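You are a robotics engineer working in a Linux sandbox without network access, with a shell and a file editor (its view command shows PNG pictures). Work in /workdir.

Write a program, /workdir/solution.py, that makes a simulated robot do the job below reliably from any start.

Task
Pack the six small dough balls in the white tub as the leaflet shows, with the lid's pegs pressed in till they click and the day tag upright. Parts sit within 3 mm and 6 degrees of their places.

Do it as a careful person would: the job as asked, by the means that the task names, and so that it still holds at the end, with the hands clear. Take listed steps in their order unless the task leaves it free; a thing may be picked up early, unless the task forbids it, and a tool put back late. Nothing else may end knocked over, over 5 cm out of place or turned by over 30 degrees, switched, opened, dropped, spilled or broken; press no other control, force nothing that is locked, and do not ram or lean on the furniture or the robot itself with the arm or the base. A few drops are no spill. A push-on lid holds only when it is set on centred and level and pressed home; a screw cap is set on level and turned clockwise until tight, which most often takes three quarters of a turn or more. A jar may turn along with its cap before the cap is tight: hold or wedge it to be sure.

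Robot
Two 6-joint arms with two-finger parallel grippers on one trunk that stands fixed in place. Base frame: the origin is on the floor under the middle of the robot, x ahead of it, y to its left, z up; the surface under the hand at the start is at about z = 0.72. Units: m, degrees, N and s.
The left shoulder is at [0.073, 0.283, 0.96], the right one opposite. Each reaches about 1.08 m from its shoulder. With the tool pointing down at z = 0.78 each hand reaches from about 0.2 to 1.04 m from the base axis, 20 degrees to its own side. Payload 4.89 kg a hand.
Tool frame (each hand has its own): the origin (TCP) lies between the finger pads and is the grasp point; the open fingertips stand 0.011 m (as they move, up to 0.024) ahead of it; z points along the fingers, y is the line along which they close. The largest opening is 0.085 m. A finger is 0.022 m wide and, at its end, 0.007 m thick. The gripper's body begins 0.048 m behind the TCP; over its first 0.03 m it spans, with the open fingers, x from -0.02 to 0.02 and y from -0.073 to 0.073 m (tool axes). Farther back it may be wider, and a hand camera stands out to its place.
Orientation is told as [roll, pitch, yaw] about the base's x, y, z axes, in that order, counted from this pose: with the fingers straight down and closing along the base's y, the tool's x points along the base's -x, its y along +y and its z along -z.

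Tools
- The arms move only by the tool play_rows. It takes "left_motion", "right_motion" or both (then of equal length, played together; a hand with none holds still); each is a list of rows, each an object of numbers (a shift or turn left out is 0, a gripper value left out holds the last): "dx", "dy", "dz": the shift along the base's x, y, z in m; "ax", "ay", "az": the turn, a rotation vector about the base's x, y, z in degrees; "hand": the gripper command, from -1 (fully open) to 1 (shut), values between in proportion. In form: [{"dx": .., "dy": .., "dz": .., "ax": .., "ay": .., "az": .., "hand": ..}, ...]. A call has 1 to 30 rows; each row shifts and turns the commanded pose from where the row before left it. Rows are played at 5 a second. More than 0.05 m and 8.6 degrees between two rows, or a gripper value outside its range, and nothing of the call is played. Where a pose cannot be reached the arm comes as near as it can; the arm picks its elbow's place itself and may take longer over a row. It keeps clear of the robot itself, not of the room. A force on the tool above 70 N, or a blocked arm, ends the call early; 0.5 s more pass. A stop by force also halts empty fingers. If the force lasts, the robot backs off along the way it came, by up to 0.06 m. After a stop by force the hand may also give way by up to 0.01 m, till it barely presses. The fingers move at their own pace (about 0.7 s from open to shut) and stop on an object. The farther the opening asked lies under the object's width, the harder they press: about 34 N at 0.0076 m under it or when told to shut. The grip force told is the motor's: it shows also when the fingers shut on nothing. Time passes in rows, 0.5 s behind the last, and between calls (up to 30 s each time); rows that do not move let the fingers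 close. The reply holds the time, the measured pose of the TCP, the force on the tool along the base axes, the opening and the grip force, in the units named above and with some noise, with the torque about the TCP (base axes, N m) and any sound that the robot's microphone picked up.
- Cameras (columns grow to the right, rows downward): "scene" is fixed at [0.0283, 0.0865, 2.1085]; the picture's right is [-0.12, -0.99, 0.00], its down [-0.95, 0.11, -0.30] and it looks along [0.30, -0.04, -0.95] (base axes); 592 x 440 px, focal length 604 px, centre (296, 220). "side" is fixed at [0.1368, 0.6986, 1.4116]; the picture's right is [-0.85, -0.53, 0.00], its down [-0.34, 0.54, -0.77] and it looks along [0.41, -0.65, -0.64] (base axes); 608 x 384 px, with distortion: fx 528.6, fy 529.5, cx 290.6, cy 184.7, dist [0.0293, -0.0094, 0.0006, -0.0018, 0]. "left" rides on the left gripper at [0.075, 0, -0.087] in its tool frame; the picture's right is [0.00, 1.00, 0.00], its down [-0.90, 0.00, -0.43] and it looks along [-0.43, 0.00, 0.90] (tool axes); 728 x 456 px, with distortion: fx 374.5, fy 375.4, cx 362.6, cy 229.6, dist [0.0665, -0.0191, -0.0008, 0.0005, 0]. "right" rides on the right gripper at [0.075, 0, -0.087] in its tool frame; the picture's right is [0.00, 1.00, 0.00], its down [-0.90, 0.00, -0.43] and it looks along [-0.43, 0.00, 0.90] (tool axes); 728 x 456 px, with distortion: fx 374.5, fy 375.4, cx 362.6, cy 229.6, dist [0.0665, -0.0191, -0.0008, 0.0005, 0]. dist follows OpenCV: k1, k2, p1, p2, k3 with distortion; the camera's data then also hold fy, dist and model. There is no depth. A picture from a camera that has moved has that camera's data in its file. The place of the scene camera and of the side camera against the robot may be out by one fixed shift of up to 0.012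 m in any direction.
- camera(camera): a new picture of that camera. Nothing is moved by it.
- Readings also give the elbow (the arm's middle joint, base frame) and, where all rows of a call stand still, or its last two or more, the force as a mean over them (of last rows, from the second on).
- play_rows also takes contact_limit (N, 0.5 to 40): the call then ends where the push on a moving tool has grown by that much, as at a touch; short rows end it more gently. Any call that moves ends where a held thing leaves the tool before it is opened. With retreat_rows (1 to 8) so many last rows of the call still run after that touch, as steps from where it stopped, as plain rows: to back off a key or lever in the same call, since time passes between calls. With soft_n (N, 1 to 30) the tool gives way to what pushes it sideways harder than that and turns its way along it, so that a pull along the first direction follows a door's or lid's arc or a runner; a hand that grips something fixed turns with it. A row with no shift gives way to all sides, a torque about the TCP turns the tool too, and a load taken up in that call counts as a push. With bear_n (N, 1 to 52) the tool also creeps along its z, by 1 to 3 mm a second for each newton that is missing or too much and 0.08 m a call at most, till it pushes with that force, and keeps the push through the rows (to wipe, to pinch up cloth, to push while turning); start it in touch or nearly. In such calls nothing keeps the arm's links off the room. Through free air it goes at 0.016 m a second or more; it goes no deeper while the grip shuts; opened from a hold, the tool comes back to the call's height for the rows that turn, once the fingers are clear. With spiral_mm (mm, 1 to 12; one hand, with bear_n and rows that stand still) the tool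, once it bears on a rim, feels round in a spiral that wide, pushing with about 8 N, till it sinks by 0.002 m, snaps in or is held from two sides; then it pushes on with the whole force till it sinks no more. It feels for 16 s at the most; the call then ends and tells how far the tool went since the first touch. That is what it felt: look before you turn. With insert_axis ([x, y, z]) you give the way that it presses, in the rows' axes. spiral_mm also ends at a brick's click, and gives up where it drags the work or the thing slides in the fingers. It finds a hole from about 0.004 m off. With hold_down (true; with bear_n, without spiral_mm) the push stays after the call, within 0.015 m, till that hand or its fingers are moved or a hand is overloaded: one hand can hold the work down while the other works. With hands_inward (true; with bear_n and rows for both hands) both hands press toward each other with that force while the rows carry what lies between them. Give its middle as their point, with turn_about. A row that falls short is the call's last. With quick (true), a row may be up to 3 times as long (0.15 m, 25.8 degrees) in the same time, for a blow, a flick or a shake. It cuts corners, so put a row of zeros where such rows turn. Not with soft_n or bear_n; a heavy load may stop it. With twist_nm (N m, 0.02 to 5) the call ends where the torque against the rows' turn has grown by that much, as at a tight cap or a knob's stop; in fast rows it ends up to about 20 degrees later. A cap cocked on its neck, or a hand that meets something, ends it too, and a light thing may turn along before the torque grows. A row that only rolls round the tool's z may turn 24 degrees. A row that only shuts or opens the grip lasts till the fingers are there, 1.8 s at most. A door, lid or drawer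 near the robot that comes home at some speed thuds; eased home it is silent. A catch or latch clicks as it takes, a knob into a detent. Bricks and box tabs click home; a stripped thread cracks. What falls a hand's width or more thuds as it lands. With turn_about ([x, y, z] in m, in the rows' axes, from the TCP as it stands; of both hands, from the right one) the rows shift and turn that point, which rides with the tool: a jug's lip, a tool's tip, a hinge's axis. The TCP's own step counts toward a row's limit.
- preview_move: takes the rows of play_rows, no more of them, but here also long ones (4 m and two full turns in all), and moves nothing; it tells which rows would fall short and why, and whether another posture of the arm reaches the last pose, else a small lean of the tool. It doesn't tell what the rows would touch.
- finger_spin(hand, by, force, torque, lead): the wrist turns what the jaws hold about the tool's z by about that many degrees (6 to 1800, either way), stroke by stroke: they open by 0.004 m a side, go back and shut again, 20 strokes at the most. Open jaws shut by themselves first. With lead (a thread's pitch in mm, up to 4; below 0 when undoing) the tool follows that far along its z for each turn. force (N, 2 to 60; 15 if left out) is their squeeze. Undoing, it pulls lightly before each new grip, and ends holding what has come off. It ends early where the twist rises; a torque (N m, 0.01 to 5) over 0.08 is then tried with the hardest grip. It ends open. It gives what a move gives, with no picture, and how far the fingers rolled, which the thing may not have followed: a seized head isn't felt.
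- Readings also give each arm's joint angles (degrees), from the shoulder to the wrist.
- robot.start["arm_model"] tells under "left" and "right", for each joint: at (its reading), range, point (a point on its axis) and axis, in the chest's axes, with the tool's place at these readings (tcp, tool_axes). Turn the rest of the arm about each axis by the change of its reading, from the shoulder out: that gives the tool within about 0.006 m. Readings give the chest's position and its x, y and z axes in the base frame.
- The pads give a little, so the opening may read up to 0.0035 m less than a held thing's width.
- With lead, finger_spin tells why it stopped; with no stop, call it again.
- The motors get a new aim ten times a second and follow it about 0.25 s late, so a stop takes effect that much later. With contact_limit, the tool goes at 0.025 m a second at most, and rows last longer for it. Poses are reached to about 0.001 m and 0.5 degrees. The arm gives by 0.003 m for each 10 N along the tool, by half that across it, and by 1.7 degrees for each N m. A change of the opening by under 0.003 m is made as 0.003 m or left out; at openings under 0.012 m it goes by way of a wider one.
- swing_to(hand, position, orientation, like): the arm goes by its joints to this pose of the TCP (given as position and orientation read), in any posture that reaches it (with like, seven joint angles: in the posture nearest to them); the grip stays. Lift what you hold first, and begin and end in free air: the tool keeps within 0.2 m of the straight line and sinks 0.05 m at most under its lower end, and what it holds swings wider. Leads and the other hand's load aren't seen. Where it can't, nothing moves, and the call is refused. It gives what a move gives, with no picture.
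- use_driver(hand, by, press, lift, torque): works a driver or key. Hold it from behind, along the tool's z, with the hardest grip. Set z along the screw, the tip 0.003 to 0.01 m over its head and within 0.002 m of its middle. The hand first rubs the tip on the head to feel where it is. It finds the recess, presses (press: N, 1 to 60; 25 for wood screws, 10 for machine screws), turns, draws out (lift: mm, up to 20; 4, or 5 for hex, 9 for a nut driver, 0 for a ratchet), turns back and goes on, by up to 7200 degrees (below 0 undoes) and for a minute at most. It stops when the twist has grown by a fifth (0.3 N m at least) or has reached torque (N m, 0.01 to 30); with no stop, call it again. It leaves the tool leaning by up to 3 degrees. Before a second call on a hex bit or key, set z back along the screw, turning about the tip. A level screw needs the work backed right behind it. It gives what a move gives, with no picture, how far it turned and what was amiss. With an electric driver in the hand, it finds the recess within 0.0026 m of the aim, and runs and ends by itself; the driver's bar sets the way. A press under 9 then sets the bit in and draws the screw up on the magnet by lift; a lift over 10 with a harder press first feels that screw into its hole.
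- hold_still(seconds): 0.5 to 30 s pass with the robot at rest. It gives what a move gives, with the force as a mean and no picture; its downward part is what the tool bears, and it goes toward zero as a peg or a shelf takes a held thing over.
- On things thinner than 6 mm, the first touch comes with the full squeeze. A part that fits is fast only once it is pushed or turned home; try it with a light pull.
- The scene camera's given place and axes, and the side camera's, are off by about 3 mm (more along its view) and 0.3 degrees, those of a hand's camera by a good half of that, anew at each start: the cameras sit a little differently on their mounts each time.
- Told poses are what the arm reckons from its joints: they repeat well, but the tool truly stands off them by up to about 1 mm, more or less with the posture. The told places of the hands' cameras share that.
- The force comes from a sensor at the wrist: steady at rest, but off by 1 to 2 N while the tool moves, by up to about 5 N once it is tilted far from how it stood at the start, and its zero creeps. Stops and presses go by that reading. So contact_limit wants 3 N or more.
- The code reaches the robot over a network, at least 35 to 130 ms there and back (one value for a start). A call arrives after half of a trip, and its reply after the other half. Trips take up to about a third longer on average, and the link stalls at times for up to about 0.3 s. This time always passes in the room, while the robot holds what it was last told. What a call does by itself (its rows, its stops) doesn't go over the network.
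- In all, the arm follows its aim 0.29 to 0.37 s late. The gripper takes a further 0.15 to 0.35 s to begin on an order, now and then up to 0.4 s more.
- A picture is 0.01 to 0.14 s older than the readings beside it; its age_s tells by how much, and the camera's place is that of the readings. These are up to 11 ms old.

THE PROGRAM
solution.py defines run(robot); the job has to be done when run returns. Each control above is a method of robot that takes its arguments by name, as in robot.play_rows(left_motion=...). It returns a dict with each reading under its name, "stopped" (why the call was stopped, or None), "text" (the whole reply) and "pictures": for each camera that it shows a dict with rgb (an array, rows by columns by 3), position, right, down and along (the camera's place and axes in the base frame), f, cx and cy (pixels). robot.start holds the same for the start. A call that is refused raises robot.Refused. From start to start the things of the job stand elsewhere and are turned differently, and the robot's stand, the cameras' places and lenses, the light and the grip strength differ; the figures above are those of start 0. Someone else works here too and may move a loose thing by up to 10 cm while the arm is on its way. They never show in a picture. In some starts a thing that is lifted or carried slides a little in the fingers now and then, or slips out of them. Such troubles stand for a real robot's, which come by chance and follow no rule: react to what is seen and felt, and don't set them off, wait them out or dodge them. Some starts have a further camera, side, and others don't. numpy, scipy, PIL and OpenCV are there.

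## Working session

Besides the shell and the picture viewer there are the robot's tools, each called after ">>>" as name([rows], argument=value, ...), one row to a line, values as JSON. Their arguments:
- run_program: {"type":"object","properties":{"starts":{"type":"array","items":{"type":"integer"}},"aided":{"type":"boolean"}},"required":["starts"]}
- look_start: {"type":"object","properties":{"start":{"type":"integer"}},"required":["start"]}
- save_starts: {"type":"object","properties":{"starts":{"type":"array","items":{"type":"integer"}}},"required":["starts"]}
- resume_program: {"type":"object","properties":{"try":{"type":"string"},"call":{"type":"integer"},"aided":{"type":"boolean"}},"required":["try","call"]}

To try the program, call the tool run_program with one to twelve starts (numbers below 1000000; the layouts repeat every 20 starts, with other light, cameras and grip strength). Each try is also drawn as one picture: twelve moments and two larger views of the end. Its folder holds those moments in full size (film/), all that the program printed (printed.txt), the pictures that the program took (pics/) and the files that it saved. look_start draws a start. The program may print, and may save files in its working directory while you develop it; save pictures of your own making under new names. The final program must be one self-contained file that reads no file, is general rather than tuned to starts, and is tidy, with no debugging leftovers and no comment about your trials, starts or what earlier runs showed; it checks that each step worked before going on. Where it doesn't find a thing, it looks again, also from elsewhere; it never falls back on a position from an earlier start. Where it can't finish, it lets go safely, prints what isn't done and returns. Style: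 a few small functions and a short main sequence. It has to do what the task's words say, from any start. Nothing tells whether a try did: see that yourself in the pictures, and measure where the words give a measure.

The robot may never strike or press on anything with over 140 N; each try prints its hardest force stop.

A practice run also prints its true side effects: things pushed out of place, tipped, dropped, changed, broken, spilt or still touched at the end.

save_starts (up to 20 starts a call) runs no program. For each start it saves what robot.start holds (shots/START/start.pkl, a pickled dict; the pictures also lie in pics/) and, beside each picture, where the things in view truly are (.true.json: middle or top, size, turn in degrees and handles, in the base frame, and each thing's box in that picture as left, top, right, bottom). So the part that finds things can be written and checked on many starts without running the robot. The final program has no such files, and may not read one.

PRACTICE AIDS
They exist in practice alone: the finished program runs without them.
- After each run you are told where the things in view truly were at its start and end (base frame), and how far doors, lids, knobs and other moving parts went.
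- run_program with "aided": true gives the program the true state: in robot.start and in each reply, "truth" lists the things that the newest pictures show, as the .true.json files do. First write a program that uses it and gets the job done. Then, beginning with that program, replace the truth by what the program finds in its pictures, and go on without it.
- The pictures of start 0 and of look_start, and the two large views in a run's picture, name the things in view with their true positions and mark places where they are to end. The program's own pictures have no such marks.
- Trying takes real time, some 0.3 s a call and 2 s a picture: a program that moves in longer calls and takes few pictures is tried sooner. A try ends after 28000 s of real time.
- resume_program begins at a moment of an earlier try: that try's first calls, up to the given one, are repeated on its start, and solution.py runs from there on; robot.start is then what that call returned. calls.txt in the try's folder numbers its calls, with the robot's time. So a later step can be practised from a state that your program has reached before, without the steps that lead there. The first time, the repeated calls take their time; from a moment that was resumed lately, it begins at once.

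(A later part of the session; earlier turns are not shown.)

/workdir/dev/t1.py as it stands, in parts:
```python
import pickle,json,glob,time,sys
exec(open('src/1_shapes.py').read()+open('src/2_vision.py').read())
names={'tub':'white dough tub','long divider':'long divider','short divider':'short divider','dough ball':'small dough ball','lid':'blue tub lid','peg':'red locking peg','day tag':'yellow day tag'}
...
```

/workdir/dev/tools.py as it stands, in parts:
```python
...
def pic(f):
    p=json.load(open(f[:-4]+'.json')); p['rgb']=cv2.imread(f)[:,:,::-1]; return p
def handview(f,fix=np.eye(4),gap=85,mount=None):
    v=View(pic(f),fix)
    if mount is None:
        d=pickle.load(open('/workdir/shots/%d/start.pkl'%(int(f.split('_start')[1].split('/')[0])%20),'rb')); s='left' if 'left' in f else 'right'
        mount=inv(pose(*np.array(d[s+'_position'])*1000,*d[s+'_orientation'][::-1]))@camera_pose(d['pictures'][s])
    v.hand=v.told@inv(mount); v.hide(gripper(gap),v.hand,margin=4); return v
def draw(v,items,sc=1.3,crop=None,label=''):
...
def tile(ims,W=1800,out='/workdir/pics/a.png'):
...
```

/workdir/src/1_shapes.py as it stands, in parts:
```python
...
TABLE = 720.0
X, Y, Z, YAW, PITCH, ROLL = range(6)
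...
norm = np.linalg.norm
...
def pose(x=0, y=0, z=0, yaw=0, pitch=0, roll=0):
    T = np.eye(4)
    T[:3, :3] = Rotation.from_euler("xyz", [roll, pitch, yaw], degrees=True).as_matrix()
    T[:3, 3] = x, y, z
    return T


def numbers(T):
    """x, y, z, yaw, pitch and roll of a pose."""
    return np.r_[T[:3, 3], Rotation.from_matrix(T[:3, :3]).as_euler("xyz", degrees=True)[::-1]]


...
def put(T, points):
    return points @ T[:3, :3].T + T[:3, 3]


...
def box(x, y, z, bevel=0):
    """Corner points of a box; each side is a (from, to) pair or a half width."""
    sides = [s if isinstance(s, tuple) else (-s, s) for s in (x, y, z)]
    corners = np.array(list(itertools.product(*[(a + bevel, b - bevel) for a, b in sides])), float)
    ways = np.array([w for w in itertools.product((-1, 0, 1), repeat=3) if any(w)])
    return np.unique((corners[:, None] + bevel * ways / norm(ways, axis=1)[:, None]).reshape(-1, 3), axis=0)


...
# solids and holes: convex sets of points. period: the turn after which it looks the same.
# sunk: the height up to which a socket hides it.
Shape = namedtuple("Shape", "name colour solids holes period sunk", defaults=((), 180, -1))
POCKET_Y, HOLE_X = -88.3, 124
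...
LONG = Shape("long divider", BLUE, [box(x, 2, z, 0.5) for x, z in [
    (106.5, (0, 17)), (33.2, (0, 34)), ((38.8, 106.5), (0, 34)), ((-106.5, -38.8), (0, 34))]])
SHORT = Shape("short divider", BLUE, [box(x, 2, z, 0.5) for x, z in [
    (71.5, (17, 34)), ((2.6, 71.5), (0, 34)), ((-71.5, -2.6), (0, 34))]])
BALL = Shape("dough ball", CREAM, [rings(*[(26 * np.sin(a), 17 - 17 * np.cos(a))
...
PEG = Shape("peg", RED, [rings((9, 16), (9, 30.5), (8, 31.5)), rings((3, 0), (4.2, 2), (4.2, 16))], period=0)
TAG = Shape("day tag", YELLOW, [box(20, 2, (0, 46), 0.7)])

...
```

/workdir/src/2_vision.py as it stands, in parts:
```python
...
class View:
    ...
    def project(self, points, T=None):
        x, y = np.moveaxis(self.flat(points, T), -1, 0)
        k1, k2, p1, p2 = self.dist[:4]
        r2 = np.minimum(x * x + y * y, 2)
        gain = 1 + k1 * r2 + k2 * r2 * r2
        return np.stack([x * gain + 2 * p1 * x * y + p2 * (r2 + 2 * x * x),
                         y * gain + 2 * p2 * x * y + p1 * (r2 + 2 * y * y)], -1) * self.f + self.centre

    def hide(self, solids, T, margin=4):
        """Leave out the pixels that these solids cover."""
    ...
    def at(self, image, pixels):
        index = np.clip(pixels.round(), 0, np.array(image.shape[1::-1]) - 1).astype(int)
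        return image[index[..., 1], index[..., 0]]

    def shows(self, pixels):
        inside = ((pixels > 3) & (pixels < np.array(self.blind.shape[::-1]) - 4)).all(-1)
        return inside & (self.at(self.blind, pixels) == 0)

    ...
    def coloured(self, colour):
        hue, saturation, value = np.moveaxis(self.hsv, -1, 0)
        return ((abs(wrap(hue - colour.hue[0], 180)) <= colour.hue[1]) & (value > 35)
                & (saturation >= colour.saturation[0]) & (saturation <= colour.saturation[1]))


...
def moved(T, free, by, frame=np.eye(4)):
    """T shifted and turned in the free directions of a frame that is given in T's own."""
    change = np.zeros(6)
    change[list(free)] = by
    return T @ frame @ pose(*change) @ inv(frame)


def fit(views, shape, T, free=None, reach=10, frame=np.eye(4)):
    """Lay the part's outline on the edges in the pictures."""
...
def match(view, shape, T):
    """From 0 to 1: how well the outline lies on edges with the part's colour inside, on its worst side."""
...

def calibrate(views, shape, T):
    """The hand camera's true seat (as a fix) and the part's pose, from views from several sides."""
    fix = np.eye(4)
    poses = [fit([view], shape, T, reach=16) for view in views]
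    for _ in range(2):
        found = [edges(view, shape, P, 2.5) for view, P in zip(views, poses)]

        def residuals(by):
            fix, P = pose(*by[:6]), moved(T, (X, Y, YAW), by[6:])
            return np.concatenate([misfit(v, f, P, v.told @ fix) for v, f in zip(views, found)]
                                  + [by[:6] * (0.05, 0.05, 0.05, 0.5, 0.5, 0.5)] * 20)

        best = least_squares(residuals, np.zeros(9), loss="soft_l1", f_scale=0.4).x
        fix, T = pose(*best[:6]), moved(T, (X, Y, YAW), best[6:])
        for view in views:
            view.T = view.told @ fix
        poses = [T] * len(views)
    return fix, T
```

```bash
cd /workdir; python - <<'E'
s=open('src/1_shapes.py').read()
s=s.replace('''# sunk: the height up to which a socket hides it.
Shape = namedtuple("Shape", "name colour solids holes period sunk", defaults=((), 180, -1))''','''# marks: points (notches, print) that lack its colour and so tell which way is up.
# sunk: the height up to which a socket hides it.
Shape = namedtuple("Shape", "name colour solids holes period marks sunk", defaults=((), 180, None, -1))''')
s=s.replace('''((-106.5, -38.8), (0, 34))]])''','''((-106.5, -38.8), (0, 34))]],
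    marks=np.array([(x, 0, z) for x in (-36, 36) for z in range(22, 33, 2)]))''')
s=s.replace('''((-71.5, -2.6), (0, 34))]])''','''((-71.5, -2.6), (0, 34))]],
    marks=np.array([(0, 0, z) for z in range(2, 13, 2)]))''')
s=s.replace('''[box(20, 2, (0, 46), 0.7)])''','''[box(20, 2, (0, 46), 0.7)],
            marks=np.array([(x, 0, z) for x in range(-15, 16, 2) for z in range(28, 37, 2)]))


def bounds(shape):
    """The middle and the size of the box round a part."""
    points = np.vstack(shape.solids)
    return (points.min(0) + points.max(0)) / 2, np.ptp(points, axis=0)


def middle(shape, T):
    return put(T, bounds(shape)[0])''')
open('src/1_shapes.py','w').write(s)
s=open('src/2_vision.py').read()
s=s.replace('''def calibrate(''','''def likely_poses(views, shape, spot, count):
    """Poses near a spot, lying any way, in which the part covers its colour in all the pictures."""
    random = np.random.default_rng(0)
    images = [cv2.GaussianBlur((2.0 * v.coloured(shape.colour) - 1) * (1 - v.blind), (0, 0), 1) for v in views]

    def colour_at(points):
        pixels = [view.project(points) for view in views]
        return np.array([view.at(image, p) * view.shows(p) for view, image, p in zip(views, images, pixels)])

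    centre, size = bounds(shape)
    corners = [solid[random.integers(len(solid), size=(2, 30))] for solid in shape.solids]
    body = 0.94 * (np.vstack([a + (b - a) * random.random((30, 1)) for a, b in corners]) - centre)

    def worth(trials):
        turns = Rotation.from_euler("ZYX", trials[:, 3:], degrees=True).as_matrix()
        points = trials[:, None, :3] + body @ turns.transpose(0, 2, 1)
        rays = np.array([((view.T[:3, 3] - trials[:, :3])[:, None] @ turns)[:, 0] for view in views])
        area = abs(rays) @ (size.min() / size) / norm(rays, axis=-1)
        cover = colour_at(points).mean(-1)
        return (cover * (1 + area * (cover > 0))).mean(0) - 0.1 * np.maximum(TABLE - points[..., 2].min(1), 0)

    space = random.uniform((-190, -190, 0), (190, 190, 90), (200000, 3)) + (*spot, TABLE)
    seen = colour_at(space)
    space = space[(seen.min(0) > -0.3) & (seen.sum(0) > 1.2)]
    if not len(space):
        return []
    trials = np.c_[random.choice(space, 8000), random.uniform((-90, -30, -180), (90, 30, 180), (8000, 3))]
    for spread in np.geomspace(1, 0.1, 14):
        trials = trials[np.argsort(-worth(trials))]
        niches = np.c_[trials[:, :2] // 20, trials[:, 5] // 90]
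        best = trials[np.sort(np.unique(niches, axis=0, return_index=True)[1])[:int(count + 60 * spread)]]
        scale = spread * np.r_[[size.max() / 20 + 3] * 3, 6, 6, 25] * random.random((30, len(best), 1))
        trials = np.vstack([best, *(best + scale * random.normal(size=scale.shape))])
    return [pose(*b) @ pose(*-centre) for b in best[:count]]


def right_way_up(views, shape, T):
    """The pose, turned in the part's plane so that its marks lie where its colour is lacking."""
    if shape.marks is None:
        return T
    centre, size = bounds(shape)
    turned = [moved(T, [PITCH], [by], pose(*centre)) for by in range(0, 360, 90 if size[0] < size[2] else 180)]
    return min(turned, key=lambda P: sum(v.at(v.coloured(shape.colour), v.project(put(P, shape.marks))).sum()
                                         for v in views))


def calibrate(''')
open('src/2_vision.py','w').write(s)
E
cd dev; cat > t6.py <<'E'
from tools import *
import time
def go(d,ns,fixes,sh,spot,known,gap=85):
    vs=[]
    for n in ns:
        f=glob.glob(d+'%03d_*.png'%n)[0]; v=handview(f,fixes['left' if 'left' in f else 'right'],gap); vs.append(v)
        for s,T in known: v.hide(s.solids,T,2)
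    t0=time.time(); Ps=likely_poses(vs,sh,spot,8); t1=time.time(); out=[]
    for P in Ps:
        T=fit(vs,sh,right_way_up(vs,sh,P),range(6),reach=6,frame=pose(*bounds(sh)[0])); T=right_way_up(vs,sh,T); m=[match(v,sh,T) for v in vs]
        print(middle(sh,P).round(),numbers(P)[3:].round(),'->',middle(sh,T).round(1),numbers(T)[3:].round(1),np.round(m,2)); out.append((np.mean(m),T))
    print(t1-t0,time.time()-t1); T=max(out,key=lambda c:c[0])[1]
    return [draw(v,[(sh,T)],2,(600,330)) for v in vs]
if __name__=='__main__':
  for f in sorted(glob.glob('/workdir/runs/007_start2/pics/1[7-9]*t.png')+glob.glob('/workdir/runs/007_start2/pics/2[0-2]*t.png')): print(f[-13:],np.array(pic(f)['position'])*1000)
  F=dict(left=pose(0.16,1.18,4.22,-0.2,-0.01,-0.01),right=pose(0.23,-1.42,0.3,-0.16,-0.03,-0.01))
  ims=go('/workdir/runs/007_start2/pics/',eval(sys.argv[1]),F,SHORT,(345,10),[(LONG,pose(332.6,14,726,-86)),(SHORT,pose(477,-39.6,724,3.8))])
  tile(ims)
E
python t6.py '(178,182,188)'
```

```text
/172_left.png [266.6 -84.5 851.3]
/178_left.png [301.1 -51.2 996.7]
/182_left.png [ 169.2    9.6 1070.2]
/188_left.png [ 235.   11. 1070.]
/191_left.png [ 395.6  -46.9 1070. ]
/194_left.png [ 404.5   -0.6 1069.9]
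/198_left.png [ 224.6   -0.3 1070. ]
/201_left.png [ 584.2   -0.3 1069.8]
206_right.png [ 403.5 -297.8 1069.5]
/212_left.png [ 404.7  299.8 1069.7]
218_right.png [ 223.4 -298.2 1069.3]
221_right.png [ 431.5 -424.9  961.3]
223_right.png [ 436.  -341.1  961.4]
/228_left.png [ 224.3  300.1 1070.1]
[ 382. -254.  764.] [   6.  -18. -116.] -> [ 391.2 -278.2  741.8] [  -5.7   -6.1 -101.4] [0.   0.09 0.08]
[ 380. -254.  767.] [   7.  -16. -117.] -> [ 387.4 -272.7  755.3] [   5.4   -8.5 -120.3] [0.   0.14 0.12]
[ 381. -213.  772.] [-18. -16.  60.] -> [ 387.5 -220.2  761. ] [-13.7 -20.1  32.7] [0.   0.09 0.03]
[ 380. -215.  773.] [-18. -15.  59.] -> [ 387.7 -229.2  757.4] [-13.2 -14.1  52. ] [0.   0.04 0.03]
[ 380. -240.  770.] [  -3.  -10. -128.] -> [ 383.3 -245.5  765.7] [   5.    -9.4 -128.5] [0.   0.05 0.03]
[ 380. -240.  771.] [  -3.  -10. -128.] -> [ 383.7 -246.3  764.4] [   4.2   -8.7 -127.2] [0.   0.05 0.03]
[ 378. -203.  782.] [-37. -13.  90.] -> [ 377.7 -203.5  781.1] [-38.  -15.3  99.2] [0.   0.02 0.03]
[ 381. -203.  779.] [-31. -16.  91.] -> [ 385.  -206.8  771.2] [-29.  -22.9  92. ] [0.   0.02 0.03]
0.7612349987030029 1.130244255065918
```

```bash
cd /workdir; python - <<'E'
s=open('src/2_vision.py').read()
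s=s.replace('''    images = [cv2.GaussianBlur((2.0 * v.coloured(shape.colour) - 1) * (1 - v.blind), (0, 0), 1) for v in views]
''','''    centre, size = bounds(shape)
    images = []
    for view in views:
        mask = view.coloured(shape.colour).astype(np.uint8)
        broad = np.ones((int(1.5 * np.median(size) * view.f[0] / (view.T[2, 3] - TABLE - 50)),) * 2, np.uint8)
        other = view.blind | cv2.dilate(cv2.erode(mask, broad), broad, iterations=2) & mask
        images.append(cv2.GaussianBlur((2.0 * mask - 1) * (1 - other), (0, 0), 1))
''').replace('''    centre, size = bounds(shape)
    corners =''','''    corners =''')
open('src/2_vision.py','w').write(s)
E
cd dev; python t6.py '(178,182,188)' | tail -9;  python t6.py '(182,188,191)' | tail -9
```

```text
[311.  11. 743.] [  82.   -1. -178.] -> [311.4   9.2 742.9] [  83.2  -11.2 -172.8] [0.08 0.14 0.02]
[311.  13. 747.] [ 82.  -2. 179.] -> [310.4  14.9 754.1] [-97.1   0.9  -2.2] [0.21 0.34 0.32]
[312.  16. 756.] [80. -3. 11.] -> [310.3  14.9 754.7] [78.6  0.2 17.8] [0.79 0.88 0.91]
[312.  24. 745.] [ 81.   3. 173.] -> [312.2  22.4 728.2] [ 78.6   0.2 161.3] [0.21 0.13 0.07]
[313.  24. 746.] [  79.    1. -173.] -> [311.1  18.9 754.6] [-101.4   -0.1  -17.8] [0.21 0.2  0.21]
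[313.  23. 750.] [  79.    4. -171.] -> [311.9  22.5 754.6] [  78.6    0.2 -162.2] [0.25 0.2  0.2 ]
[312.  22. 749.] [81. -7. -5.] -> [313.4  28.2 725.7] [ 78.6   0.1 -19.5] [0.23 0.12 0.12]
[313.  23. 750.] [79.  3. 13.] -> [312.1  23.5 754.6] [78.6  0.3 17.9] [0.2  0.2  0.19]
0.7355828285217285 1.0212817192077637
[312.   9. 743.] [ 84.   6. 164.] -> [313.2  11.  743.7] [ 84.1  10.  165. ] [0.11 0.19 0.  ]
[307.  12. 759.] [ 80.  17. 161.] -> [309.8   9.1 752.2] [ 76.7  29.4 153.9] [0.03 0.03 0.  ]
[312.  10. 745.] [  81.    3. -175.] -> [309.8  15.5 756.6] [-101.3   -0.1  -17.7] [0.71 0.7  0.  ]
[298.  -3. 782.] [ -81.   51. -155.] -> [290.2   1.2 801.1] [ 95.  -55.6 -19.6] [0.12 0.15 0.  ]
[309.  21. 757.] [-97.   9. 176.] -> [310.9  20.8 756.6] [-101.4   -0.3  162.3] [0.2 0.2 0. ]
[309.  21. 758.] [ -97.    9. -180.] -> [310.9  21.  756.6] [-101.4   -0.3  162.3] [0.2  0.21 0.  ]
[297.   0. 782.] [ -84.   51. -156.] -> [290.2  -0.6 799. ] [ -84.1   57.  -159.7] [0.1  0.11 0.  ]
[300.  -5. 777.] [ -86.   42. -151.] -> [290.1  -2.8 797.5] [ -89.9   45.8 -164.2] [0.05 0.1  0.  ]
0.7214300632476807 0.9491856098175049
```

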